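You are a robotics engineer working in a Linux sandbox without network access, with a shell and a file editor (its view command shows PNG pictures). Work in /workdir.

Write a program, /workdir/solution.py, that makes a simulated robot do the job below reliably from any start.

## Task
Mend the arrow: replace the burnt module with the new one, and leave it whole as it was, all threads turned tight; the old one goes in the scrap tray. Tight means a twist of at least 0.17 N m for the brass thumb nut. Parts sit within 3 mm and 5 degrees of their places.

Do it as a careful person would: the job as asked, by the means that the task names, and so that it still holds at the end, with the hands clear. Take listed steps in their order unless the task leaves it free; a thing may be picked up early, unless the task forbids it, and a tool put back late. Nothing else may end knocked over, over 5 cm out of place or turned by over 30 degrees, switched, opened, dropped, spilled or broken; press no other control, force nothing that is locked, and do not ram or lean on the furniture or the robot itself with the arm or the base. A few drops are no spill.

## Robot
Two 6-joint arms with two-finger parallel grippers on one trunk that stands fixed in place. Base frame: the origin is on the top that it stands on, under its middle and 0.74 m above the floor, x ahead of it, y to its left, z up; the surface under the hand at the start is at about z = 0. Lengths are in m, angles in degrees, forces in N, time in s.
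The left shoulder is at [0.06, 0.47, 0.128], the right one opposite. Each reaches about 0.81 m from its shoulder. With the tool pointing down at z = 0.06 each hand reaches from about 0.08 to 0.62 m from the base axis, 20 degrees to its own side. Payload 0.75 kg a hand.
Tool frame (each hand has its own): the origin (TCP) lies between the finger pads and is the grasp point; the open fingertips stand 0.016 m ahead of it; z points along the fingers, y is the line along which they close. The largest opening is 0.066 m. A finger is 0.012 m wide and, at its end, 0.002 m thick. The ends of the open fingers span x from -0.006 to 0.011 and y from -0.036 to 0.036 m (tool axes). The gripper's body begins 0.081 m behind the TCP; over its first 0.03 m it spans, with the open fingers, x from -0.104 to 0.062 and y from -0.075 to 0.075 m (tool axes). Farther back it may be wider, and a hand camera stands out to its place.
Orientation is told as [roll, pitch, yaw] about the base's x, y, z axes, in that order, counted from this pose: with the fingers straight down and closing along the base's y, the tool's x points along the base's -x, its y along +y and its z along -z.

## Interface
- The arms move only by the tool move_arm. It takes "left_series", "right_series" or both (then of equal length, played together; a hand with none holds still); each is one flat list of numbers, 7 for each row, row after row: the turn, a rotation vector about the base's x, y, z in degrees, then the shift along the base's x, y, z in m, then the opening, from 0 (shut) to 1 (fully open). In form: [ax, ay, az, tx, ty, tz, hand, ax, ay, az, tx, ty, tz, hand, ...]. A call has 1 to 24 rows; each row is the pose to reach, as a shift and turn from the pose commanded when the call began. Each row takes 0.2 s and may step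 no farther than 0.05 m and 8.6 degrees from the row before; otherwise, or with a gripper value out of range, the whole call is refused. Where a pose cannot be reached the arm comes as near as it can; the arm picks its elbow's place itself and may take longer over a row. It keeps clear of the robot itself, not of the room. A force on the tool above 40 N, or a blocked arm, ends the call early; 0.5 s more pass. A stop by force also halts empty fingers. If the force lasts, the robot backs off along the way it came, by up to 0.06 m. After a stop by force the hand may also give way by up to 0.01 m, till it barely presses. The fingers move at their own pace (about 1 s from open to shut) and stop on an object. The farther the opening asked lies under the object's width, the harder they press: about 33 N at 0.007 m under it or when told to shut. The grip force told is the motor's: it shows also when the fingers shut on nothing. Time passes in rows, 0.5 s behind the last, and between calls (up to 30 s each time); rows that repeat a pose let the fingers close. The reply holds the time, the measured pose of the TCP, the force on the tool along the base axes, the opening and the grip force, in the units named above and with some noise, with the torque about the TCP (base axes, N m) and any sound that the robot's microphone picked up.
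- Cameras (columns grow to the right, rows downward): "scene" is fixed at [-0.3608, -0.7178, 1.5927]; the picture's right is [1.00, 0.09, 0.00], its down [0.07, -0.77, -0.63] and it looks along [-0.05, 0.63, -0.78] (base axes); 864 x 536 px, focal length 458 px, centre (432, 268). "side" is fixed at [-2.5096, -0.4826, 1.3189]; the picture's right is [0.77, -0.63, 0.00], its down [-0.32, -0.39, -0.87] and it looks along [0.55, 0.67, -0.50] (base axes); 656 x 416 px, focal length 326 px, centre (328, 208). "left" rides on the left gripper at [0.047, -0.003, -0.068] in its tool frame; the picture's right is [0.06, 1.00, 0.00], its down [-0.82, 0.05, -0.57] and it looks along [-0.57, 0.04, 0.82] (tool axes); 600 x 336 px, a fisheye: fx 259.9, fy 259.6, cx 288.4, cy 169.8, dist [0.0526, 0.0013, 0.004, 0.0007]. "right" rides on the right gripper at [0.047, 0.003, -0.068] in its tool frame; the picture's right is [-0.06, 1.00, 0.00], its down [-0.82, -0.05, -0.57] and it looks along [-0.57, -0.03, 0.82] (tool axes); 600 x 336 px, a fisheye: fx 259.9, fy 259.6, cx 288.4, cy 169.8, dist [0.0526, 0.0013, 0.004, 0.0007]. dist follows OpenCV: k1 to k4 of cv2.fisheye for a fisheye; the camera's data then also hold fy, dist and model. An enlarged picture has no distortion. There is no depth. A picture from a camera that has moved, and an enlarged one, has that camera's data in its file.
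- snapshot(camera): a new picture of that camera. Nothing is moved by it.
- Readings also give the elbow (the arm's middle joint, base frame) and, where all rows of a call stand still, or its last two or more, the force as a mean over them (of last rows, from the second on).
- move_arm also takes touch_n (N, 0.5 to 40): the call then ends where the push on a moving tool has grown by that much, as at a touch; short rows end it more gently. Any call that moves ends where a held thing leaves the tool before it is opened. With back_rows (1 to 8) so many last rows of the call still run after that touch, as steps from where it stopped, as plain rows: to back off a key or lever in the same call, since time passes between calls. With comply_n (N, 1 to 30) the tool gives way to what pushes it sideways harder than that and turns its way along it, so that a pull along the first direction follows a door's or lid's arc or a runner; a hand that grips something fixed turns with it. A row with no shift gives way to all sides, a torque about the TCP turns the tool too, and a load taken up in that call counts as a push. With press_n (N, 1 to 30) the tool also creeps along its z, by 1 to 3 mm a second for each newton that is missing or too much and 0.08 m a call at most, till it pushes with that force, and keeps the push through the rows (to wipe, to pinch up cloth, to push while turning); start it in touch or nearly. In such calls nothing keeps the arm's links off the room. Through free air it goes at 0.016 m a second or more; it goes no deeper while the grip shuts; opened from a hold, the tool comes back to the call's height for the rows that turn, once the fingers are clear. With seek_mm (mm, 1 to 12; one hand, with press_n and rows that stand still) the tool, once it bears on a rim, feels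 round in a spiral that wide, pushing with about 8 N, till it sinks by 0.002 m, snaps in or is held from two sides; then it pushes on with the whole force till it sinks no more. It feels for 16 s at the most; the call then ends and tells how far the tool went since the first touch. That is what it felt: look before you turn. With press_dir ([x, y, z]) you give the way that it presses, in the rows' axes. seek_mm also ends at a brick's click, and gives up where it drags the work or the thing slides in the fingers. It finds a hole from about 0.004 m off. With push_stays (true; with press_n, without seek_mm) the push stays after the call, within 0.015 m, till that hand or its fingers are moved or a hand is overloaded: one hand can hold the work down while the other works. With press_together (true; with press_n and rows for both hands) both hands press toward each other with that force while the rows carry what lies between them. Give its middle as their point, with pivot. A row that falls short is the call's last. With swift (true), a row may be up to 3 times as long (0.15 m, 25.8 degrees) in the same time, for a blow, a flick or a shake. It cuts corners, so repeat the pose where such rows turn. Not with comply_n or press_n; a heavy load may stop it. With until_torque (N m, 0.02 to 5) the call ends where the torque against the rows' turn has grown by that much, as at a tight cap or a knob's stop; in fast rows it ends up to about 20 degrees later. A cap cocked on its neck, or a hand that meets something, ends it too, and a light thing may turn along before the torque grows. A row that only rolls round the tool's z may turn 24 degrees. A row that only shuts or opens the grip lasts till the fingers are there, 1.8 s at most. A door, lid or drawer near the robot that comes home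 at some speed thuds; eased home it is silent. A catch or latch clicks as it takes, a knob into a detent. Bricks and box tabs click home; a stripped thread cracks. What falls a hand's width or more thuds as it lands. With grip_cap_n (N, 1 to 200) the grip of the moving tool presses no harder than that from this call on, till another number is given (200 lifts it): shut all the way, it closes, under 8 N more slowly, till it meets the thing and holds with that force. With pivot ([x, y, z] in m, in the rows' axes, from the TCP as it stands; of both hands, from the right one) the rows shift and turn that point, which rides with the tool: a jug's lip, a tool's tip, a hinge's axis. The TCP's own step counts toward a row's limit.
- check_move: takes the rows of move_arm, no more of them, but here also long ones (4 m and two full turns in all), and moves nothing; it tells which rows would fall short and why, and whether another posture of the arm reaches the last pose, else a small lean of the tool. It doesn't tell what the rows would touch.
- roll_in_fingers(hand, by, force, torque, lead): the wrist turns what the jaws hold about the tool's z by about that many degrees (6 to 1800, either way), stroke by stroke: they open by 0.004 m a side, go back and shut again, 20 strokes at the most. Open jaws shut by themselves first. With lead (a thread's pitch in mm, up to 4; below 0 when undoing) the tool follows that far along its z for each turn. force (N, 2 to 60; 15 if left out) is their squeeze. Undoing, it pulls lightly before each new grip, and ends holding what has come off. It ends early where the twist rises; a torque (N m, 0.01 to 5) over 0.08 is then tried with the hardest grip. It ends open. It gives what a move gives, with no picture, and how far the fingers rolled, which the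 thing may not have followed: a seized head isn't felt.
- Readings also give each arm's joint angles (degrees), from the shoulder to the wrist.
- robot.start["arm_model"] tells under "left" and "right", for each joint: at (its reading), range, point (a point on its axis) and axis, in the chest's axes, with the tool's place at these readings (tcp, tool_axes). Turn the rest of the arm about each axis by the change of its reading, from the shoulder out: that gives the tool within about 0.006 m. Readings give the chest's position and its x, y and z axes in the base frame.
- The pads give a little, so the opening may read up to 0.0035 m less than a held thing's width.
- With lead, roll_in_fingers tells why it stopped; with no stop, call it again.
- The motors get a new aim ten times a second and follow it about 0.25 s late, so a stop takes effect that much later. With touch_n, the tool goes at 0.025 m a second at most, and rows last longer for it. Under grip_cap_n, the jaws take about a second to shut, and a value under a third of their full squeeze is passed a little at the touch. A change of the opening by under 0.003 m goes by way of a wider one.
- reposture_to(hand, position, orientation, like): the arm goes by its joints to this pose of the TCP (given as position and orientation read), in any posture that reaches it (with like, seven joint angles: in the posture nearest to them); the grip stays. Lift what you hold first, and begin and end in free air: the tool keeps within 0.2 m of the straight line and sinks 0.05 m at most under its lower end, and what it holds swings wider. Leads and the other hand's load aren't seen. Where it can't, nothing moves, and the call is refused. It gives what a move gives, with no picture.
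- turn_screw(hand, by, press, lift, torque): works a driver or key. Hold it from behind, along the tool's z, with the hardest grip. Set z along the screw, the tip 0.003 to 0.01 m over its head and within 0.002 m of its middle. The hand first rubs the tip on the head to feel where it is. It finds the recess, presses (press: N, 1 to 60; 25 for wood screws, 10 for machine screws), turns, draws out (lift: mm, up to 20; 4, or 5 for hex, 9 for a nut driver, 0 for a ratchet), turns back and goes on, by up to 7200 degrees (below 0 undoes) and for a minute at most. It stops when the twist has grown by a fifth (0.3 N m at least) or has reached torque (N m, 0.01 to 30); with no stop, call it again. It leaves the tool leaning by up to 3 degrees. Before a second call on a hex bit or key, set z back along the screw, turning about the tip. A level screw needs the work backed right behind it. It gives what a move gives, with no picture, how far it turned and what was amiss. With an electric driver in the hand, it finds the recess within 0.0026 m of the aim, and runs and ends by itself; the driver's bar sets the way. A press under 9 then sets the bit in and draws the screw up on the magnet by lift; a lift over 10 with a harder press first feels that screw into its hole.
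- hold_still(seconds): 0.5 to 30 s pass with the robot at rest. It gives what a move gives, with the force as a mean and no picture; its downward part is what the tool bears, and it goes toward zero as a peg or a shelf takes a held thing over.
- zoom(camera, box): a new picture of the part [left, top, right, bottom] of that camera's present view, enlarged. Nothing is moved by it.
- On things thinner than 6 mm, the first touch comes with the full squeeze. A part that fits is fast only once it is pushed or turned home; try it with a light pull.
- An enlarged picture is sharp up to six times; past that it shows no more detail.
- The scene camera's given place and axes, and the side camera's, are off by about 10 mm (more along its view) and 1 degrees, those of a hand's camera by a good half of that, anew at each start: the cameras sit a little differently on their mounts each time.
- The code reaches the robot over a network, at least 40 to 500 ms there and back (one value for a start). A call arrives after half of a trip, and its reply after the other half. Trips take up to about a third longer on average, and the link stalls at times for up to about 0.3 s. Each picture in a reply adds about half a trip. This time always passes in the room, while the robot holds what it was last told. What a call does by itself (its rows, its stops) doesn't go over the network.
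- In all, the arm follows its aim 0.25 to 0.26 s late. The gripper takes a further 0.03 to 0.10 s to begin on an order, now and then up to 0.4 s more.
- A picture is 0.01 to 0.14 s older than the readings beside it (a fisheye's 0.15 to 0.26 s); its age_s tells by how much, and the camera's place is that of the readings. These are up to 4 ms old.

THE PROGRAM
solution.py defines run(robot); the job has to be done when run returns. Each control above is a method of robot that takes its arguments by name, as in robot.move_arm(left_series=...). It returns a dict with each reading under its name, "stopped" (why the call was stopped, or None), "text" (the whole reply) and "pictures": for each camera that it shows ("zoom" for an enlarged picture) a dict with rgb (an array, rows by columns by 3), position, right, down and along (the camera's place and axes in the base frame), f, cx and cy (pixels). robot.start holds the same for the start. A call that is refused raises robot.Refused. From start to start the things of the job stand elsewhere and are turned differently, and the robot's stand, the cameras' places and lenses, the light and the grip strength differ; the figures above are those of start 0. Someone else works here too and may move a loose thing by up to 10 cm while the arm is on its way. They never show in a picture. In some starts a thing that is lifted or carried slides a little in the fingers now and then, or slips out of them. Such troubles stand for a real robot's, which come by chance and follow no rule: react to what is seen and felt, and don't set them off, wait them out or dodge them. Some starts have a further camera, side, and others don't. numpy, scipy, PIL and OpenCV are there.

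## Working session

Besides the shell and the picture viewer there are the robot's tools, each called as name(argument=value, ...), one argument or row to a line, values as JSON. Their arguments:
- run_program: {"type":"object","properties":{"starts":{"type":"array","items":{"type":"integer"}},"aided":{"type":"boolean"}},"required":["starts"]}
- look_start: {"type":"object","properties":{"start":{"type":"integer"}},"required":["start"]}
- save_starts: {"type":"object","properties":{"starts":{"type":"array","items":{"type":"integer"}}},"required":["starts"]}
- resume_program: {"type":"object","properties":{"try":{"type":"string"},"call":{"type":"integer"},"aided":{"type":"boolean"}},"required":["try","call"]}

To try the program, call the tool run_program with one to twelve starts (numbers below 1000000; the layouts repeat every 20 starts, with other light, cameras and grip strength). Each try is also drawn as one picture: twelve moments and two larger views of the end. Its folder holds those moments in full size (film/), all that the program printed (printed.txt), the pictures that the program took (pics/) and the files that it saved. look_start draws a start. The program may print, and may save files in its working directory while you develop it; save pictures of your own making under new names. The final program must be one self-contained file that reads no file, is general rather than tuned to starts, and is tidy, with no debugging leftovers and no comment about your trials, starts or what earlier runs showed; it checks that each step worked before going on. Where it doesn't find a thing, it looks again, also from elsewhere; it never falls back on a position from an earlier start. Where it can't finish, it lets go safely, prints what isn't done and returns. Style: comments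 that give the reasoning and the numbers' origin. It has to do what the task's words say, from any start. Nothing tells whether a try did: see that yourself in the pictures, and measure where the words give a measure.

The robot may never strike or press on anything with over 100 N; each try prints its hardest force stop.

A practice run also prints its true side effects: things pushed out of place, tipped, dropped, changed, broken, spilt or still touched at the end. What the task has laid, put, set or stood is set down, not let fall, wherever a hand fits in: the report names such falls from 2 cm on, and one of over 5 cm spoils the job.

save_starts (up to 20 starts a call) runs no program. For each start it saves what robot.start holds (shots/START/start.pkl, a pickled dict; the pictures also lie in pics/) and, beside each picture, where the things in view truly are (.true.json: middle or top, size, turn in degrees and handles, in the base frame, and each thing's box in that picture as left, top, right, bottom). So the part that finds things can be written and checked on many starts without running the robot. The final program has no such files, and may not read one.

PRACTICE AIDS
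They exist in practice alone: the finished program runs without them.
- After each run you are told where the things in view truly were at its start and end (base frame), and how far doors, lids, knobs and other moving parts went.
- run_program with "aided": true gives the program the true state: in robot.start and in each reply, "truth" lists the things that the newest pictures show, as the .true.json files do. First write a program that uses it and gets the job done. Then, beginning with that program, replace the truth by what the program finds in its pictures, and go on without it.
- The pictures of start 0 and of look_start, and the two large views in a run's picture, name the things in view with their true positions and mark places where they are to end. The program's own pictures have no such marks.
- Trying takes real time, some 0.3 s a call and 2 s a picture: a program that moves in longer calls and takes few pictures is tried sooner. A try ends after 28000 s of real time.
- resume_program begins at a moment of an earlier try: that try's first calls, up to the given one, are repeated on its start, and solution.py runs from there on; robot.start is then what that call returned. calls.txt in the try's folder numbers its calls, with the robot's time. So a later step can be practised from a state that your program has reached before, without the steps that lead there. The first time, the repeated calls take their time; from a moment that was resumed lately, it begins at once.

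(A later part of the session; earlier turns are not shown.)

```bash
cd /workdir/runs; ls 033_start2 | head -30; grep -v "fit#\|settle" 033_start2/printed.txt | cut -c1-220 | head -300
```

```text
calls.txt
film
film.png
fits.pkl
log.pkl
pics
printed.txt
solution.py
step0.pkl
step1.pkl
step2.pkl
step3.pkl
step4.pkl
step5.pkl
step6.pkl
step7.pkl
[0] ===== survey
[1] travel right (260.0,-446.7,220.0,y0.0,t0.0) miss [-2.4   2.17  2.2   0.4  -1.    0.2 ] q [  7. -31. 120.   0.  90.   7.] sag [-0.44  0.15  1.16 -0.22 -1.49  0.16] 
[2] travel left (270.0,230.0,200.0,y-0.1,t0.0) miss [-1.6  1.   1.2 -0.1  0.1  0.1] q [ 49.  -8. 104.   0.  84.  49.] sag [-0.07 -0.42  0.74  0.07 -1.46 -0.01] 
[4] mount [ 50.24   0.26 -73.5 ] 
[5] travel left (270.0,360.0,200.0,y90.0,t0.0) miss [ 0.2 -0.8  0.9 -0.1 -0.5 -0.4] q [ 28. -23. 118.  -0.  84. 117.] sag [-0.34 -0.18  0.72  0.21 -1.19  0.11] 
[7] travel left (270.0,230.0,200.0,y90.0,t0.0) miss [ 0.4  1.6 -4.8  0.5  1.   0.4] q [ 48.  -7. 104.   0.  84. 139.] sag [ 0.17 -0.78  0.44 -0.21 -1.34  0.26] 
[8] FOUND sign (274.6,170.1,-7.9,y-105.8,t4.5) back 0.381 <5s>
[10] travel left (253.9,174.2,148.2,y-15.4,t10.0) miss [ 0.5   0.45  2.43 -0.26 -0.51  0.48] q [ 57.  -6. 112.  -0.  63.  42.] sag [ 0.06 -0.34  0.37  0.22 -1.23 -0.46] 
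[11] calib [-0.06 -0.24 -0.1   3.05 -2.98  0.69] [-0.  0.  0.  0.  0. -0.] board (279.9,141.9,-0.0,y-104.5,t0.0) 
[13] travel left (261.2,69.3,110.0,y165.5,t0.0) miss [-1.6   1.73 -4.9   0.27  0.36 -0.44] q [  63.   20.   86.   -3.   77. -132.] sag [ 0.07 -0.44 -0.44  0.01 -0.71  0.04] 
[14] calib [ 0.01 -0.78  0.53  2.59 -3.23  2.06] [ 0. -0.  0. -0. -0. -0.] board (280.0,144.5,0.0,y-103.3,t0.0) 
[16] travel left (257.0,201.4,99.7,y-58.7,t25.0) miss [ 0.22 -3.01  9.39 -0.47 -0.54 -0.34] q [ 54. -13. 132.  -3.  39.  -7.] sag [-0.3   0.4   0.59  0.27 -1.9  -0.13] 
[17] calib [ 0.01 -0.84  0.59  2.44 -3.33  2.94] [-0. -0.  0.  0.  0. -0.] board (280.6,145.0,0.0,y-102.3,t0.0) 
[18] travel left (244.0,130.4,86.6,y32.1,t30.0) miss [-1.23  3.07 -6.89  0.56  0.9   0.44] q [ 61.  -2. 129.  -1.  28.  91.] sag [-0.05 -0.17  0.01 -0.58 -1.68  0.2 ] 
[19] calib [ 0.   -0.73  0.41  2.35 -3.28  3.53] [-0.  0. -0. -0. -0. -0.] board (281.2,144.9,-0.0,y-101.7,t0.0) 
[20] travel left (260.0,446.3,220.0,y0.0,t0.0) miss [ 5.56 -0.03  0.91  0.51 -0.48 -0.13] q [  7. -28. 118.  -3.  93.   3.] sag [-0.43 -0.17  0.73 -0.01 -1.18 -0.04] 
[21] travel right (270.0,-160.0,200.0,y0.1,t0.0) miss [ 5.4 -2.8 -7.5 -1.1  0.3  0. ] q [55.  4. 92. -0. 85. 55.] sag [ 0.57 -0.57  0.63  0.05 -1.4   1.04] 
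[23] mount [ 48.67   4.06 -78.05] 
[24] travel right (245.7,39.1,131.1,y-13.2,t35.0) miss [-3.77 -1.43 -2.86 -0.3   0.52 -0.12] q [70. 17. 93.  0. 35. 82.] sag [ 0.27 -0.47  0.08 -0.11 -1.41  0.61] 
[25] calib [ 0.37 -0.73  0.41  2.35 -3.28  3.54] [-0.56  0.23 -0.1  -1.27  1.82  0.86] board (279.1,143.5,-0.0,y-102.1,t0.0) 
[27] travel right (241.2,11.2,90.1,y166.4,t35.0) miss [-1.87  0.96  2.91 -0.16  0.27  0.24] q [  70.   15.  103.    2.   25. -100.] sag [ 0.12 -0.31  0.58 -0.58 -2.31  1.  ] 
[28] calib [ 0.65 -0.7   0.38  2.35 -3.28  3.57] [-0.62 -0.07  0.43 -0.89  1.65  0.76] board (277.6,142.3,-0.0,y-102.3,t0.0) 
[30] travel right (266.5,118.0,99.7,y-54.6,t25.0) miss [ 0.31  1.23 -4.21  0.04 -0.74 -0.4 ] q [ 72.  41.  56.  -0.  56. 128.] sag [-0.18 -0.57  0.58  0.43 -1.41  0.4 ] 
[31] calib [ 0.68 -0.75  0.44  2.35 -3.29  3.5 ] [-0.46 -0.1   0.56 -1.27  1.48  1.34] board (277.3,142.5,0.0,y-102.4,t0.0) 
[33] travel right (247.0,37.0,86.6,y28.5,t30.0) miss [-0.9  -2.42  1.4   0.13  0.46 -0.12] q [70. 22. 92.  2. 34. 35.] sag [-0.02 -0.03  0.02 -0.32 -1.43  0.8 ] 
[34] calib [ 0.71 -0.78  0.48  2.36 -3.3   3.47] [-0.42 -0.03  0.41 -1.3   1.63  1.41] board (277.0,142.5,0.0,y-102.5,t0.0) 
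[35] travel right (270.0,-290.0,200.0,y90.0,t0.0) miss [ 4.37  3.22  5.93  0.33 -0.67 -0.42] q [ 41. -15. 110.   1.  82. -50.] sag [-0.08 -0.46  1.56 -0.13 -1.81  0.31] 
[37] travel right (270.0,-160.0,200.0,y90.0,t0.0) miss [ 0.34 -3.95 -4.75 -0.61  0.62  0.11] q [ 56.   3.  92.   1.  84. -36.] sag [ 0.4  -0.52  0.72 -0.29 -1.76  0.91] 
[39] travel right (260.0,-446.7,220.0,y0.0,t0.0) miss [ 1.4  -0.19  4.83  0.04 -1.11 -0.1 ] q [  7. -30. 119.   1.  89.   5.] sag [ 0.41 -0.05  1.32 -0.2  -1.73  0.82] 
[41] travel left (243.5,33.1,187.9,y88.7,t20.0) miss [  0.02   5.15 -10.82   1.45   0.71   0.26] q [ 66.  11.  89.  -2.  66. 154.] sag [ 0.06 -0.64  0.05 -0.09 -1.33  0.12] 
[43] travel left (270.0,100.0,200.0,y90.0,t0.0) miss [ 1.01 -3.29 -0.62 -0.02 -0.27  0.03] q [ 60.  14.  77.  -3.  92. 147.] sag [-0.14 -1.22  0.76  0.13 -1.31 -0.12] 
[45] travel left (270.0,230.0,200.0,y90.0,t0.0) miss [-0.11  1.05  5.1  -0.42 -0.25  0.05] q [ 48.  -7. 103.  -2.  87. 135.] sag [ 0.03 -0.65  1.13  0.03 -1.77  0.01] 
[47] travel left (270.0,360.0,200.0,y90.0,t0.0) miss [-1.71 -1.43  1.28 -0.26 -0.49 -0.13] q [ 27. -23. 118.  -2.  88. 114.] sag [-0.47 -0.08  0.93  0.03 -1.58 -0.36] 
[49] travel left (260.0,446.3,220.0,y0.0,t0.0) miss [-0.33  1.46 -2.72  0.25 -0.19 -0.19] q [  6. -29. 120.  -3.  93.   3.] sag [-0.34  0.12  0.27  0.3  -0.97 -0.04] 
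[50] travel right (340.6,-117.4,110.0,y-0.3,t0.0) miss [-5.7   1.19 -6.81 -0.86  0.48  0.23] q [53. 21. 85.  1. 73. 51.] sag [-0.27 -0.31  0.43 -0.03 -1.55  0.14] 
[51] FOUND scrap tray (342.4,-120.7,-1.7,y89.8,t0.0) back 0.398 
[52] travel right (260.0,-446.7,220.0,y0.0,t0.0) miss [ 2.85 -3.17  3.03  0.28 -0.98  0.02] q [  6. -30. 119.   1.  89.   4.] sag [ 0.89 -0.12  0.87 -0.21 -1.18  1.31] 
[53] travel left (254.7,-28.8,110.0,y-0.2,t0.0) miss [ -1.29   1.9  -11.62   1.41   1.    -0.21] q [68. 41. 53. -2. 91. 65.] sag [-0.12 -0.95  0.41 -0.09 -1.42  0.31] 
[54] FOUND new module (256.4,-29.4,0.1,y-171.9,t0.0) back 0.398 
[54] CHECKPOINT 0 survey [('arrow sig', [0.275, 0.147, 0.024], -102.0, 0), ('grey hood', [0.259, 0.074, 0.026], -102.0, 0), ('new modul', [0.257, -0.024, 0.01], -171.0, 0), ('brass thu', [0.235, 0.079, 0.047], -102.0, 0)
[54] ===== undo_nut
[56] travel left (234.4,75.0,110.0,y-0.4,t0.0) miss [ 0.73  1.24  0.33 -0.06 -0.34  0.5 ] q [65. 18. 90. -3. 76. 63.] sag [-0.1  -0.65  0.03  0.22 -1.15 -0.26] 
[57] FOUND thumb nut (235.5,75.2,40.9,y-102.7,t0.2) back 0.398 
[57] stroke [-145.  145.] 
[59] travel left (235.4,75.3,90.9,y152.3,t0.3) miss [-0.16  0.18 -1.16 -0.16  0.2   0.06] q [  65.   19.   92.   -2.   73. -145.] sag [-0.1  -0.64 -0.22 -0.05 -0.84 -0.12] 
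[71]   off_seat thumb nut [-0.08  0.06 -0.28 -0.09  0.02  0.  ] 
[72] GRIP thumb nut left 0.0235 (235.3,74.9,62.7,y152.1,t0.4) 
[72]   nut height -0.28 board (275.8,142.6,0.3,y-102.8,t0.2) 
[73]   press left 5 -> (235.4,75.0,62.8,y152.1,t0.4) F [0.2 1.9 7.2] other [ 1.   0.8 -0.1] 
[74]   roll 40 -> (235.4,75.2,62.9,y-167.9,t0.5) J6 -105.1 lead 0.04 F [-0.6  1.7  6.9] T [-0.1  -0.01 -0.1 ] op 0.0235 
[76]   roll 250 -> (234.9,74.8,63.4,y81.8,t0.4) J6 144.7 lead 0.34 F [ 0.3 -0.2  1.9] T [ 0.   -0.01 -0.13] op 0.0235 
[81]   off_seat thumb nut [-0.06  0.02  0.67 -0.08 -0.01 -0.  ] 
[82] GRIP thumb nut left 0.0241 (235.0,74.7,63.3,y152.4,t0.4) 
[82]   nut height 0.39 board (275.7,142.6,0.4,y-102.8,t0.2) 
[83]   roll 290 -> (234.7,74.6,64.0,y81.6,t0.5) J6 144.5 lead 0.40 F [ 1.2 -3.   3.3] T [ 0.14 -0.19 -0.2 ] op 0.0241 
[88]   off_seat thumb nut [-0.06  0.04  0.82 -0.08  0.03  0.  ] 
[91] GRIP thumb nut left 0.0238 (234.1,75.2,63.1,y153.0,t0.2) 
[91]   nut height 1.22 board (275.4,142.2,0.2,y-102.7,t0.2) 
[92]   roll 289 -> (234.1,76.3,63.8,y81.7,t0.6) J6 144.7 lead 0.41 F [ 1.  -1.8  2.8] T [ 0.21  0.1  -0.12] op 0.0238 
[97]   off_seat thumb nut [-0.07  0.03  0.93 -0.14  0.02 -0.  ] 
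[102] GRIP thumb nut left 0.0235 (233.1,76.5,63.0,y152.8,t0.4) 
[102]   nut height 2.14 board (274.7,143.4,0.3,y-103.3,t0.2) 
[103]   roll 289 -> (233.4,77.2,63.7,y81.7,t0.6) J6 144.5 lead 0.62 F [-1.3  2.5  2. ] T [-0.09  0.01 -0.14] op 0.0235 
[108]   off_seat thumb nut [-0.09 -0.01  0.67 -0.1  -0.   -0.  ] 
[119] GRIP thumb nut left 0.0241 (232.5,76.8,63.1,y152.6,t0.6) 
[119]   nut height 2.81 board (274.8,143.9,0.3,y-103.4,t0.2) 
[120]   roll 290 -> (233.3,77.4,63.6,y81.8,t0.7) J6 144.5 lead 0.21 F [-0.6  3.6 -0.2] T [-0.22 -0.03 -0.14] op 0.0241 
[125]   off_seat thumb nut [-0.02  0.03  0.92 -0.11  0.03  0.  ] 
[129] GRIP thumb nut left 0.0238 (232.9,76.9,65.4,y153.0,t0.6) 
[129]   nut height 3.73 board (274.6,144.0,0.4,y-103.5,t0.2) 
[130]   roll 289 -> (233.3,77.2,66.0,y81.4,t0.6) J6 144.1 lead 0.73 F [1.4 0.  6.8] T [-0.09 -0.14 -0.13] op 0.0235 
[135]   off_seat thumb nut [-0.05  0.04  0.82 -0.11 -0.01  0.  ] 
[138] GRIP thumb nut left 0.0238 (232.1,77.4,66.2,y152.7,t0.7) 
[138]   nut height 4.55 board (274.4,144.0,0.3,y-103.4,t0.2) 
[139]   roll 290 -> (231.5,78.8,66.4,y82.4,t1.1) J6 145.2 lead -0.11 F [-0.2  2.   0.2] T [ 0.18  0.26 -0.09] op 0.0238 
[144]   off_seat thumb nut [-0.02 -0.06  0.73 -0.03  0.04  0.  ] 
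[149] GRIP thumb nut left 0.0241 (230.8,77.9,65.5,y152.7,t0.3) 
[149]   nut height 5.28 board (273.2,144.5,0.1,y-103.7,t0.2) 
[150]   roll 289 -> (231.3,78.4,65.8,y81.5,t0.7) J6 144.9 lead 0.26 F [ 1.3 -1.1  5.2] T [ 0.11  0.04 -0.1 ] op 0.0241 
[155]   off_seat thumb nut [-0.26 -0.12  0.66  0.   -0.07  0.  ] 
[159] GRIP thumb nut left 0.0235 (231.9,77.5,69.1,y152.6,t1.1) 
[159]   nut height 5.94 board (273.1,144.7,0.6,y-103.6,t0.1) 
[160]   roll 289 -> (230.8,76.5,70.5,y80.9,t1.2) J6 144.6 lead 0.35 F [-0.2  1.5  0.1] T [-0.05  0.   -0.07] op 0.0235 
[163]   held True [  1.7    0.07 -22.84] tilt 1.0 
[163]   over_seat [ -2.87   0.69  13.61  -0.09   1.63 -72.  ] 
[165] travel left (139.8,78.7,52.9,y80.9,t1.0) miss [-0.88 -3.8   4.41 -0.44  0.11  0.03] q [ 78.  16. 103.  -2.  63. 156.] sag [-0.16 -0.48  0.2  -0.2  -1.09  0.25] 
[166]   held True [  1.91   0.09 -23.12] tilt 1.2 
[168]   set_down 6.3 -> (140.4,80.0,22.4,y81.1,t1.3) F [-0.5  2.   9.8] load (140.6,81.3,-0.7,y-175.1,t0.2) 
[172] CHECKPOINT 1 undo_nut [('arrow sig', [0.272, 0.149, 0.024], -103.0, 0), ('grey hood', [0.255, 0.076, 0.026], -103.0, 0), ('new modul', [0.257, -0.024, 0.01], -171.0, 0), ('brass thu', [0.139, 0.082, 0.007], -22.0, 
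[172] ===== lift_hood
[173] plan hood 80 places -> left (-0.1,-0.0,28.0,y90.0,t0.3) 
[174] travel left (257.5,73.8,75.3,y-13.3,t0.0) miss [-0.14 -1.06 -0.85  0.43 -0.18  0.25] q [63. 22. 90. -3. 72. 47.] sag [-0.27 -0.76  0.05  0.17 -1.1  -0.17] 
[184] GRIP hood left 0.047 (256.1,70.4,42.7,y-13.0,t0.9) 
[186]   held True [ -0.33   0.26 -30.06] tilt 0.8 
[187] travel left (140.2,160.1,60.1,y-13.3,t0.8) miss [-2.89 -1.92  6.29 -0.74 -0.07 -0.36] q [ 75.   1. 121.  -2.  59.  58.] sag [-0.46 -0.27  0.51  0.1  -1.66 -0.22] 
[188]   held True [ -0.08   0.26 -30.28] tilt 0.9 
[190]   set_down 5.7 -> (142.7,161.4,29.7,y-13.0,t1.2) F [-0.6  1.  14.6] load (142.6,161.0,-0.6,y-103.2,t0.4) 
[194] CHECKPOINT 2 lift_hood [('arrow sig', [0.272, 0.149, 0.024], -103.0, 0), ('grey hood', [0.139, 0.162, 0.014], -103.0, 0), ('new modul', [0.257, -0.024, 0.01], -171.0, 0), ('brass thu', [0.139, 0.082, 0.007], -22.0,
[194] ===== scrap_module
[195] plan_pull (-0.0,4.5,26.4,y-90.1,t29.9) [ 0.   -0.5  -0.87] hold (108.0,-30.0,12.0,y-135.0,t35.0) [-0.41  0.41 -0.82] 
[196] travel left (260.0,446.3,220.0,y0.0,t0.0) miss [ 2.33  1.23  0.99  0.35 -0.09 -0.12] q [  6. -29. 119.  -3.  94.   3.] sag [ 0.04 -0.02  0.37  0.16 -1.06  0.31] 
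[198] travel right (214.3,43.3,69.0,y121.6,t35.0) miss [-13.39  -0.22  -6.8   -0.85   0.96   0.99] q [ 84.  27.  90. -36.  45. -18.] sag [-0.   -0.12  0.11 -1.48 -1.3   1.94] 
[206]   set_down 3.4 -> (210.9,43.4,29.1,y121.8,t34.6) F [-0.2 -2.3  6.5] load None 
[207]   press right 15 -> (210.7,43.5,28.7,y122.1,t34.9) F [-2.6 -1.5 21.8] other [-2.4 -0.8 -1.7] 
[209] travel left (275.6,68.0,64.2,y166.6,t30.0) miss [-2.11  2.47 -7.37  1.04  0.3   0.7 ] q [  53.   41.   66.   17.  100. -144.] sag [ 0.17 -0.46 -0.23  0.24 -0.59 -0.28] 
[213]   STOP stopped in row 8 (right hand): the force on the tool passed its limit at 40 N (the readings are from after the stop); the commanded pose is now the measured one
[219] travel right (260.0,-446.7,220.0,y0.0,t0.0) miss [-0.15  8.1  21.64 -4.35  0.03 -2.7 ] q [ 14. -29. 114.  -3.  94.  14.] sag [ 0.  0.  0. -0.  0. -0.] 
Trying again: the left arm met something: stopped in row 8 (right hand): the force on the tool passed its limit at 40 N (the readings are from after the stop); the commanded pose is now the measured one.
[221] plan_pull (-0.1,4.5,26.4,y-90.2,t30.1) [ 0.01 -0.5  -0.87] hold (108.0,-30.0,12.0,y-135.0,t35.0) [-0.41  0.41 -0.82] 
[223] travel left (260.0,446.3,220.0,y0.0,t0.0) miss [-0.07 -4.05  7.77  0.75  0.73 -1.13] q [  8. -29. 117.  -3.  96.   4.] sag [-1.51 -1.37  2.22  0.63 -2.3  -0.68] 
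[225] travel right (210.7,39.9,71.6,y121.5,t35.3) miss [  3.11  -7.9  -11.26  -1.3    1.76   0.34] q [ 83.  26.  92. -35.  43. -19.] sag [ 1.24  0.19 -1.32 -2.21  1.27  2.29] 
[233]   set_down 6.6 -> (212.4,43.2,26.3,y121.5,t35.3) F [-1.1 -4.1  7.5] load None 
[234]   press right 15 -> (212.3,43.3,25.6,y121.9,t35.7) F [-1.1 -4.7 18.4] other [2.2 0.1 0.9] 
[236] travel left (276.0,68.5,64.1,y166.4,t30.1) miss [ 9.21  5.73 -0.89 -1.55 -0.77  1.74] q [  51.   39.   68.   17.   98. -146.] sag [ 0.17  0.16 -0.35  0.31  0.12 -0.03] 
[244] GRIP burnt module left 0.0227 (274.3,66.2,40.3,y166.7,t29.8) 
[245]   press left -2 -> (274.3,65.9,40.5,y166.6,t29.8) F [-1.9  2.5 -6.1] other [-1.7 -2.2 20.5] 
[246]   HEARD pop
[246]   press left -4 -> (274.0,65.6,41.7,y166.6,t30.0) F [ 1.8 -3.1 -3.1] other [-1.2 -2.  19.9] 
[247]   press left -6 -> (273.8,65.5,43.5,y166.5,t30.0) F [-0.1 -0.4 -5.3] other [-1.6 -1.8 20. ] 
[248]   press left -8 -> (273.8,63.5,48.2,y166.2,t29.9) F [ 0.8 -0.7 -4.7] other [-1.9 -2.  19.4] 
[251]   held False [ -9.84   0.15 -24.72] tilt 29.9 
[255] travel right (260.0,-446.7,220.0,y0.0,t0.0) miss [-0.72 -1.42  2.1  -1.66 -0.2  -1.05] q [  8. -30. 119.  -0.  89.   8.] sag [-0.49 -0.27 -0.52  0.    0.53 -0.34] 
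[257] travel left (339.1,-118.8,75.3,y-33.5,t29.9) miss [ 0.2   0.63 -7.3   3.09  0.73 -0.12] q [ 69.  55.  37. -22.  71.  36.] sag [0. 0. 0. 0. 0. 0.] 
[259]   held True [-10.05  -0.08 -24.72] tilt 29.7 
[261]   set_down 2.2 -> (338.4,-118.3,32.5,y-33.5,t29.6) F [-0.5  2.6  3.5] load (341.3,-120.1,6.1,y56.6,t0.1) 
[265] CHECKPOINT 3 scrap_module [('arrow sig', [0.272, 0.149, 0.024], -103.0, 0), ('grey hood', [0.139, 0.162, 0.014], -103.0, 0), ('new modul', [0.257, -0.024, 0.01], -171.0, 0), ('burnt mod', [0.345, -0.111, 0.014], 58
[265] ===== fit_module
[266] travel left (256.4,-29.4,110.0,y-32.9,t0.0) miss [ 3.2  -5.16  7.58 -0.47 -0.6   0.37] q [68. 41. 49. -3. 93. 32.] sag [-0.11 -1.34  2.89  0.23 -1.63 -0.57] 
[267] FOUND new module (256.1,-30.0,0.2,y-171.9,t0.0) back 0.399 
[267] plan new module 1 places -> left (0.0,0.0,24.0,y90.0,t0.0) 
[268] travel left (256.1,-30.0,55.3,y-81.9,t0.0) miss [-5.47  3.3   4.69 -0.14  1.42 -0.21] q [ 68.  41.  61.  -1.  82. -17.] sag [-0.01 -0.22  1.76 -1.17 -2.02 -0.39] 
[279] GRIP new module left 0.0227 (255.6,-30.2,24.5,y-81.9,t0.5) 
[281]   held True [ -0.46   0.05 -22.97] tilt 0.6 
[283] travel left (270.8,66.8,57.0,y-13.5,t0.6) miss [ 0.19 -1.01  8.91 -0.26 -1.94 -0.39] q [63. 24. 89. -4. 69. 47.] sag [-0.39  0.75  0.55  0.41 -1.23 -0.91] 
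[284]   held True [ -0.63  -0.18 -23.12] tilt 0.8 
[284]   over_seat [ 1.87  1.52 30.01  1.69  0.29 -0.47] 
[286]   held True [ -0.61  -0.07 -23.16] tilt 0.9 
[286]   over_seat [-0.12  0.02 20.47  0.06 -0.08  0.18] 
[287]   held True [ -0.63  -0.07 -23.15] tilt 0.9 
[287]   over_seat [-0.37  0.02 20.33 -0.02 -0.07  0.24] 
[292]   held True [ -0.92   0.01 -22.11] tilt 0.8 
[292]   over_seat [-0.1  -0.22  8.3   0.08 -0.01 -0.21] 
[293]   HEARD snap
[293]   set_down 8.3 -> (270.7,68.0,36.1,y-13.8,t1.2) F [ 2.1 -0.7  8.9] load (270.2,68.0,14.0,y-103.7,t0.4) 
[297]   off_seat new module [ 0.02  0.76 -0.38  0.06  0.25 -0.27] 
[297] CHECKPOINT 4 fit_module [('arrow sig', [0.272, 0.149, 0.024], -103.0, 0), ('grey hood', [0.139, 0.162, 0.014], -103.0, 0), ('new modul', [0.27, 0.073, 0.022], -103.0, 0), ('brass thu', [0.139, 0.082, 0.007], -22.0,
[297] ===== fit_hood
[298] travel left (142.2,161.1,110.0,y-14.3,t0.0) miss [ 1.37 -3.07 10.43 -0.58 -0.43  0.2 ] q [ 74.  -3. 115.  -3.  71.  58.] sag [-0.41  1.22  1.61  0.86 -2.38 -1.19] 
[299] FOUND hood (142.0,161.0,-1.4,y-103.2,t0.1) back 0.399 
[299] plan hood 1 places -> left (0.0,0.0,28.0,y90.0,t0.1) 
[300] travel left (142.0,161.0,62.7,y-13.2,t0.0) miss [ 0.4   3.   -0.37  0.11  0.03  0.03] q [ 74.   2. 121.  -2.  60.  58.] sag [-0.2   1.59  1.07  0.85 -2.31 -1.01] 
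[317] GRIP hood left 0.047 (141.7,161.5,28.0,y-13.3,t1.1) 
[319]   held True [  0.68   0.01 -28.69] tilt 0.3 
[320] travel left (254.4,71.5,88.4,y-13.6,t0.6) miss [-2.13 -0.63 -7.8   0.01  0.33 -0.16] q [64. 21. 90. -2. 72. 47.] sag [-0.53  1.09  0.44  0.72 -1.15 -1.63] 
[321]   held True [  0.43   0.06 -28.5 ] tilt 0.5 
[321]   over_seat [ 1.48 -2.4  39.65 -0.27 -0.24 -0.09] 
[324]   held True [  0.43   0.07 -28.5 ] tilt 0.5 
[324]   over_seat [-1.3   1.01 45.56 -0.26  0.14 -0.13] 
[325]   held True [  0.43   0.08 -28.51] tilt 0.5 
[325]   over_seat [-1.16  1.25 45.71 -0.26  0.15 -0.09] 
[328]   held True [  0.35   0.05 -28.41] tilt 0.5 
[328]   over_seat [ 0.72 -1.49 11.54 -0.22  0.11 -0.22] 
[332]   held True [  0.33   0.04 -28.4 ] tilt 0.5 
[332]   over_seat [-0.31  0.25  9.74  0.33  0.47 -0.08] 
[333]   set_down 9.7 -> (255.8,71.2,41.3,y-13.6,t1.5) F [ 0.9  0.9 10.3] load (256.9,71.0,12.9,y-103.5,t1.0) 
[334]   press left 6 -> (255.9,71.2,41.4,y-13.6,t1.5) F [ 0.3 -0.6 12.5] other [ 0.6 -0.3  1. ] 
[335]   held True [  0.18   0.06 -28.35] tilt 0.9 
[335]   over_seat [ 0.63  0.87 -0.22  0.31  0.16 -0.07] 
[339]   off_seat hood [ 0.66  0.85 -0.49  0.1   0.31 -0.03] 
[339] CHECKPOINT 5 fit_hood [('arrow sig', [0.272, 0.149, 0.024], -103.0, 0), ('grey hood', [0.256, 0.075, 0.026], -103.0, 0), ('new modul', [0.27, 0.073, 0.022], -103.0, 0), ('brass thu', [0.139, 0.082, 0.007], -22.0, 0
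[339] ===== fit_nut
[340] travel left (140.5,80.7,110.0,y-13.7,t0.0) miss [-3.47 -1.46  5.14 -0.23 -0.28  0.17] q [78. 11. 98. -3. 74. 62.] sag [-1.03  0.65  1.21  0.87 -2.05 -1.97] 
[341] FOUND thumb nut (140.3,80.4,-0.8,y-176.5,t0.0) back 0.399 
[341] plan thumb nut 8 places -> left (0.0,-0.0,20.0,y90.0,t0.0) 
[342] travel left (140.3,80.4,49.2,y-86.5,t0.0) miss [ 4.53  1.91  2.05 -0.47  1.61  0.19] q [ 76.  16. 104.  -0.  63. -14.] sag [ 0.5   1.04  1.03 -1.07 -2.19 -0.04] 
[350] GRIP thumb nut left 0.0241 (140.0,80.8,18.1,y-85.9,t0.1) 
[352]   held True [  0.82   0.07 -18.4 ] tilt 0.1 
[352] stroke [-145.  145.] 
[354] travel left (231.3,76.8,81.1,y82.0,t0.2) miss [-1.63 -2.41 -1.09  2.78 -1.61  0.03] q [ 67.  21.  91.  -5.  73. 147.] sag [-0.91 -0.65  2.58  1.53 -4.43 -1.64] 
[355]   held True [  1.04   0.01 -18.54] tilt 0.5 
[355]   over_seat [ 1.22 -1.49 15.59  1.15  3.06 -0.25] 
[358]   held True [  1.02  -0.02 -18.51] tilt 0.6 
[358]   over_seat [ 0.42  0.55 17.03 -0.01  0.11  0.16] 
[359]   held True [  1.06  -0.02 -18.52] tilt 0.7 
[359]   over_seat [ 0.29  0.52 17.03  0.03  0.21  0.18] 
[362]   held True [  1.29  -0.03 -18.79] tilt 1.1 
[362]   over_seat [ 0.4  -0.13  5.02 -0.36  0.37 -0.38] 
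[363]   set_down 5.0 -> (232.3,75.5,65.4,y81.8,t0.6) F [ 0.1 -2.4 11.9] load (232.4,76.7,46.6,y-8.2,t0.8) 
[364]   roll -289 -> (232.0,76.3,62.4,y153.4,t1.1) J6 -143.1 lead -2.07 F [ 1.7 -5.7  8.8] T [-0.02  0.19  0.17] op 0.0232 
[365]   held True [  2.27  -0.19 -17.68] tilt 1.1 
[365]   over_seat [ -0.16  -0.66  -2.4    2.5    1.84 167.1 ] 
[370]   off_seat thumb nut [-0.16 -0.5   0.95  0.1  -0.1  -0.  ] 
[373] GRIP thumb nut left 0.0235 (230.9,75.4,70.7,y80.8,t0.1) 
[373]   nut height 6.35 board (273.5,144.6,0.6,y-103.4,t0.4) 
[374]   roll -290 -> (233.6,73.5,69.7,y151.3,t1.7) J6 -144.5 lead -1.60 F [ 2.5 -7.9 -4.5] T [0.01 0.06 0.17] op 0.0235 
[379]   off_seat thumb nut [ 0.04 -0.33 -0.62  0.06 -0.07 -0.  ] 
[382] GRIP thumb nut left 0.0241 (233.8,78.6,66.4,y80.7,t0.6) 
[382]   nut height 5.73 board (275.2,145.4,0.2,y-103.4,t0.3) 
[383]   roll -290 -> (231.2,80.9,64.5,y151.1,t2.7) J6 -145.4 lead -1.85 F [ 0.8 -5.1  5.9] T [0.17 0.13 0.18] op 0.0241 
[388]   off_seat thumb nut [ 0.11 -0.44 -0.95  0.1  -0.05 -0.  ] 
[390] GRIP thumb nut left 0.0235 (232.1,85.4,66.5,y81.5,t0.4) 
[390]   nut height 4.78 board (276.0,151.4,0.7,y-105.2,t0.4) 
[391]   roll -290 -> (232.8,86.6,65.3,y151.6,t2.2) J6 -144.8 lead -1.27 F [ 0.4 -5.1 -3.7] T [0.11 0.02 0.13] op 0.0235 
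[396]   off_seat thumb nut [ 0.02 -0.31 -0.9   0.06 -0.07 -0.  ] 
[399] GRIP thumb nut left 0.0238 (235.3,92.5,66.4,y81.4,t0.4) 
[399]   nut height 3.88 board (280.1,157.1,0.6,y-105.9,t0.4) 
[400]   roll -290 -> (234.9,92.2,65.4,y152.1,t1.6) J6 -145.3 lead -1.46 F [  4.7 -10.3  -1.4] T [0.23 0.03 0.19] op 0.0238 
[405]   off_seat thumb nut [ 0.04 -0.3  -0.93  0.09 -0.08  0.  ] 
[407] GRIP thumb nut left 0.0241 (235.3,96.4,64.0,y82.1,t0.3) 
[407]   nut height 2.95 board (281.3,161.4,0.7,y-107.0,t0.4) 
[408]   roll -290 -> (235.4,96.3,63.1,y152.4,t2.4) J6 -144.8 lead -1.67 F [ 1.7 -7.4 -0.1] T [0.21 0.02 0.17] op 0.0241 
[413]   off_seat thumb nut [ 0.09 -0.43 -0.73  0.06 -0.06  0.  ] 
[416] GRIP thumb nut left 0.0235 (236.8,100.9,64.3,y82.1,t0.9) 
[416]   nut height 2.22 board (283.6,164.0,0.5,y-108.0,t0.4) 
[417]   roll -290 -> (234.8,103.0,68.2,y152.0,t2.0) J6 -146.3 lead -1.35 F [-0.7 -2.2  7.3] T [0.38 0.02 0.22] op 0.0232 
[422]   off_seat thumb nut [ 0.12  0.14 -1.51 -0.01  0.01 -0.  ] 
[431] GRIP thumb nut left 0.0238 (236.6,106.1,62.1,y83.0,t0.9) 
[431]   nut height 0.70 board (284.5,168.8,0.8,y-109.0,t0.1) 
[432]   roll -1 -> (236.6,106.1,62.1,y82.0,t1.0) J6 141.5 lead -0.18 F [ 1.  -5.3  0. ] T [-0.01 -0.22  0.11] op 0.0238 
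[433]   roll -10 -> (235.9,107.7,62.2,y72.2,t1.0) J6 131.7 lead -0.33 F [-0.4  1.   0. ] T [-0.09 -0.31  0.04] op 0.0238 
[434]   roll -10 -> (235.5,108.2,62.3,y62.3,t1.2) J6 121.7 lead -0.33 F [-1.4  1.4  0.2] T [-0.16 -0.3   0.07] op 0.0238 
[435]   roll -10 -> (235.3,108.6,62.4,y52.0,t1.5) J6 111.2 lead 0.16 F [-1.2  0.7  0.2] T [ 0.01 -0.18  0.11] op 0.0238 
[436]   roll -10 -> (234.5,109.3,62.7,y42.0,t1.7) J6 101.0 lead 0.31 F [-3.3  3.6  1.3] T [-0.01 -0.16  0.09] op 0.0238 
[437]   roll -10 -> (234.7,109.2,62.8,y32.1,t2.0) J6 90.7 lead 0.59 F [-3.4  3.9  0.4] T [ 0.05 -0.11  0.12] op 0.0238 
[438]   roll -10 -> (234.2,109.8,62.7,y22.2,t2.3) J6 80.7 lead 0.61 F [-3.1  4.2 -0.1] T [ 0.02 -0.1   0.1 ] op 0.0238 
[439]   roll -10 -> (233.7,110.4,62.9,y12.1,t2.6) J6 70.5 lead 0.81 F [-5.9  8.5 -0.5] T [ 0.06 -0.17  0.09] op 0.0238 
[440]   roll -10 -> (234.3,110.1,63.8,y2.1,t2.6) J6 60.6 lead 0.73 F [-4.2  4.7 -0.3] T [ 0.15 -0.01  0.13] op 0.0238 
[441]   roll -10 -> (233.9,110.2,63.8,y-7.9,t3.0) J6 50.5 lead 0.82 F [-4.4  5.9  0.1] T [ 0.28 -0.01  0.11] op 0.0238 
[442]   roll -10 -> (233.9,110.7,64.1,y-17.4,t3.1) J6 40.9 lead 0.39 F [-5.   6.8 -3.2] T [ 0.   -0.06  0.14] op 0.0238 
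[443]   roll -10 -> (234.3,110.0,64.4,y-27.7,t3.2) J6 30.9 lead 0.47 F [-4.5  7.  -2.9] T [ 0.05 -0.13  0.13] op 0.0238 
[444]   roll -10 -> (234.2,110.0,64.5,y-38.0,t3.0) J6 20.8 lead 0.50 F [-2.9  4.  -1.6] T [ 0.14 -0.11  0.16] op 0.0238 
[445]   roll -10 -> (234.7,109.7,64.5,y-48.0,t3.3) J6 10.8 lead 0.48 F [-2.7  2.2 -2.1] T [ 0.24 -0.09  0.15] op 0.0238 
[446]   roll -10 -> (235.1,109.3,64.5,y-57.8,t3.1) J6 1.1 lead 0.18 F [-3.3  3.4 -1.4] T [0.1  0.   0.15] op 0.0238 
[447]   roll -10 -> (235.0,109.4,64.2,y-67.9,t3.2) J6 -8.7 lead 0.03 F [-4.5  6.4 -2.7] T [ 0.02 -0.1   0.17] op 0.0238 
[448]   roll -10 -> (235.1,109.6,64.0,y-77.9,t3.2) J6 -18.5 lead -0.15 F [-4.4  6.3 -2.1] T [-0.02 -0.22  0.02] op 0.0238 
[449]   roll -10 -> (235.4,109.1,63.9,y-87.7,t3.0) J6 -28.1 lead -0.60 F [-2.8  3.2 -1.3] T [0.1  0.04 0.15] op 0.0238 
[450]   roll -10 -> (235.0,109.5,63.9,y-98.0,t3.2) J6 -38.0 lead -0.67 F [-3.1  2.7 -2.7] T [-0.01  0.    0.15] op 0.0235 
[451]   roll -10 -> (235.6,108.9,64.0,y-107.9,t2.9) J6 -47.8 lead -0.86 F [-1.9  5.3 -2.3] T [ 0.07 -0.04  0.14] op 0.0238 
[452]   roll -10 -> (236.1,108.1,63.8,y-117.8,t2.7) J6 -57.4 lead -1.31 F [ 0.2 -0.2 -1.9] T [0.11 0.02 0.21] op 0.0238 
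[453]   roll -10 -> (235.8,108.5,63.8,y-127.8,t2.8) J6 -67.3 lead -1.39 F [-2.8  2.6  0. ] T [-0.16 -0.06  0.22] op 0.0238 
[454]   roll -10 -> (236.6,107.7,63.8,y-137.7,t2.5) J6 -77.0 lead -1.72 F [-0.7 -1.5 -2.9] T [0.05 0.06 0.13] op 0.0238 
[455]   roll -10 -> (237.5,106.8,63.2,y-147.9,t2.1) J6 -87.0 lead -1.65 F [-0.7 -1.6 -2.3] T [-0.03 -0.11  0.08] op 0.0238 
[456]   roll -10 -> (236.5,107.3,62.0,y-157.8,t2.2) J6 -96.9 lead -1.82 F [ 1.8 -4.7 -0.1] T [-0.09 -0.06  0.14] op 0.0238 
[457]   roll -10 -> (236.1,107.5,61.6,y-167.9,t2.1) J6 -106.8 lead -1.86 F [ 2.9 -5.8 -1.3] T [0.1  0.07 0.17] op 0.0238 
[458]   roll -10 -> (236.1,107.5,61.5,y-177.9,t2.0) J6 -116.7 lead -1.95 F [ 3. -7.  1.] T [0.23 0.04 0.17] op 0.0238 
[459]   roll -10 -> (236.3,107.5,61.3,y172.6,t1.7) J6 -126.3 lead -2.41 F [ 2.  -7.1  0. ] T [0.17 0.08 0.23] op 0.0235 
[460]   roll -10 -> (236.2,107.6,61.2,y162.6,t1.5) J6 -136.3 lead -2.41 F [ 2.3 -6.9 -0.4] T [ 0.21 -0.08  0.35] op 0.0235 
[465]   off_seat thumb nut [ 0.13 -0.02 -0.76  0.04  0.04 -0.  ] 
[469] GRIP thumb nut left 0.0238 (237.3,113.8,61.3,y82.8,t0.8) 
[469]   nut height -0.05 board (286.9,174.7,0.7,y-110.9,t0.1) 
[470]   press left 5 -> (237.5,113.9,61.4,y82.8,t0.9) F [ 0.8 -0.1  7.3] other [-0.1 -0.7  0. ] 
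[471]   roll -10 -> (237.6,113.9,60.8,y73.1,t1.0) J6 132.0 lead -0.07 F [ 1.8 -4.4  8.7] T [ 0.04 -0.1   0.26] op 0.0235 
[472]   roll -10 -> (237.5,113.4,60.7,y63.5,t1.2) J6 122.2 lead -0.29 F [ 1.6 -2.4  7.5] T [ 0.07 -0.1   0.5 ] op 0.0235 
[473]   roll -10 -> (236.6,112.2,60.8,y53.8,t1.8) J6 112.2 lead -0.22 F [-1.4 -0.3  4.9] T [-0.17 -0.18  0.48] op 0.0238 
[474]   roll -10 -> (234.5,111.1,60.8,y43.2,t2.1) J6 101.5 lead 0.42 F [ 0.1 -1.9  7. ] T [-0.22 -0.03  0.31] op 0.0235 
[475]   roll -10 -> (234.0,111.2,60.9,y33.0,t2.1) J6 91.3 lead 0.59 F [-0.6 -1.3  5.3] T [-0.11 -0.13  0.37] op 0.0235 
[475] TWIST 0.33 <4s>
[479]   off_seat thumb nut [-0.06  0.07 -0.63 -0.32 -0.5  -0.04] 
[479] CHECKPOINT 6 fit_nut [('arrow sig', [0.285, 0.179, 0.024], -111.0, 0), ('grey hood', [0.259, 0.109, 0.026], -111.0, 0), ('new modul', [0.273, 0.104, 0.022], -111.0, 0), ('brass thu', [0.235, 0.118, 0.047], 19.0, 0)
[479] ===== clear_hands
[480] travel left (260.0,446.3,220.0,y0.0,t0.0) miss [ 0.16 -1.03  1.3   0.6   1.4   1.11] q [  7. -28. 118.  -3.  95.   5.] sag [-0.46 -1.51  1.14 -0.99 -2.38 -0.23] 
[480] CHECKPOINT 7 clear_hands [('arrow sig', [0.285, 0.179, 0.024], -111.0, 0), ('grey hood', [0.259, 0.109, 0.026], -111.0, 0), ('new modul', [0.273, 0.104, 0.022], -111.0, 0), ('brass thu', [0.235, 0.118, 0.047], 19.0
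The arrow is mended.
```

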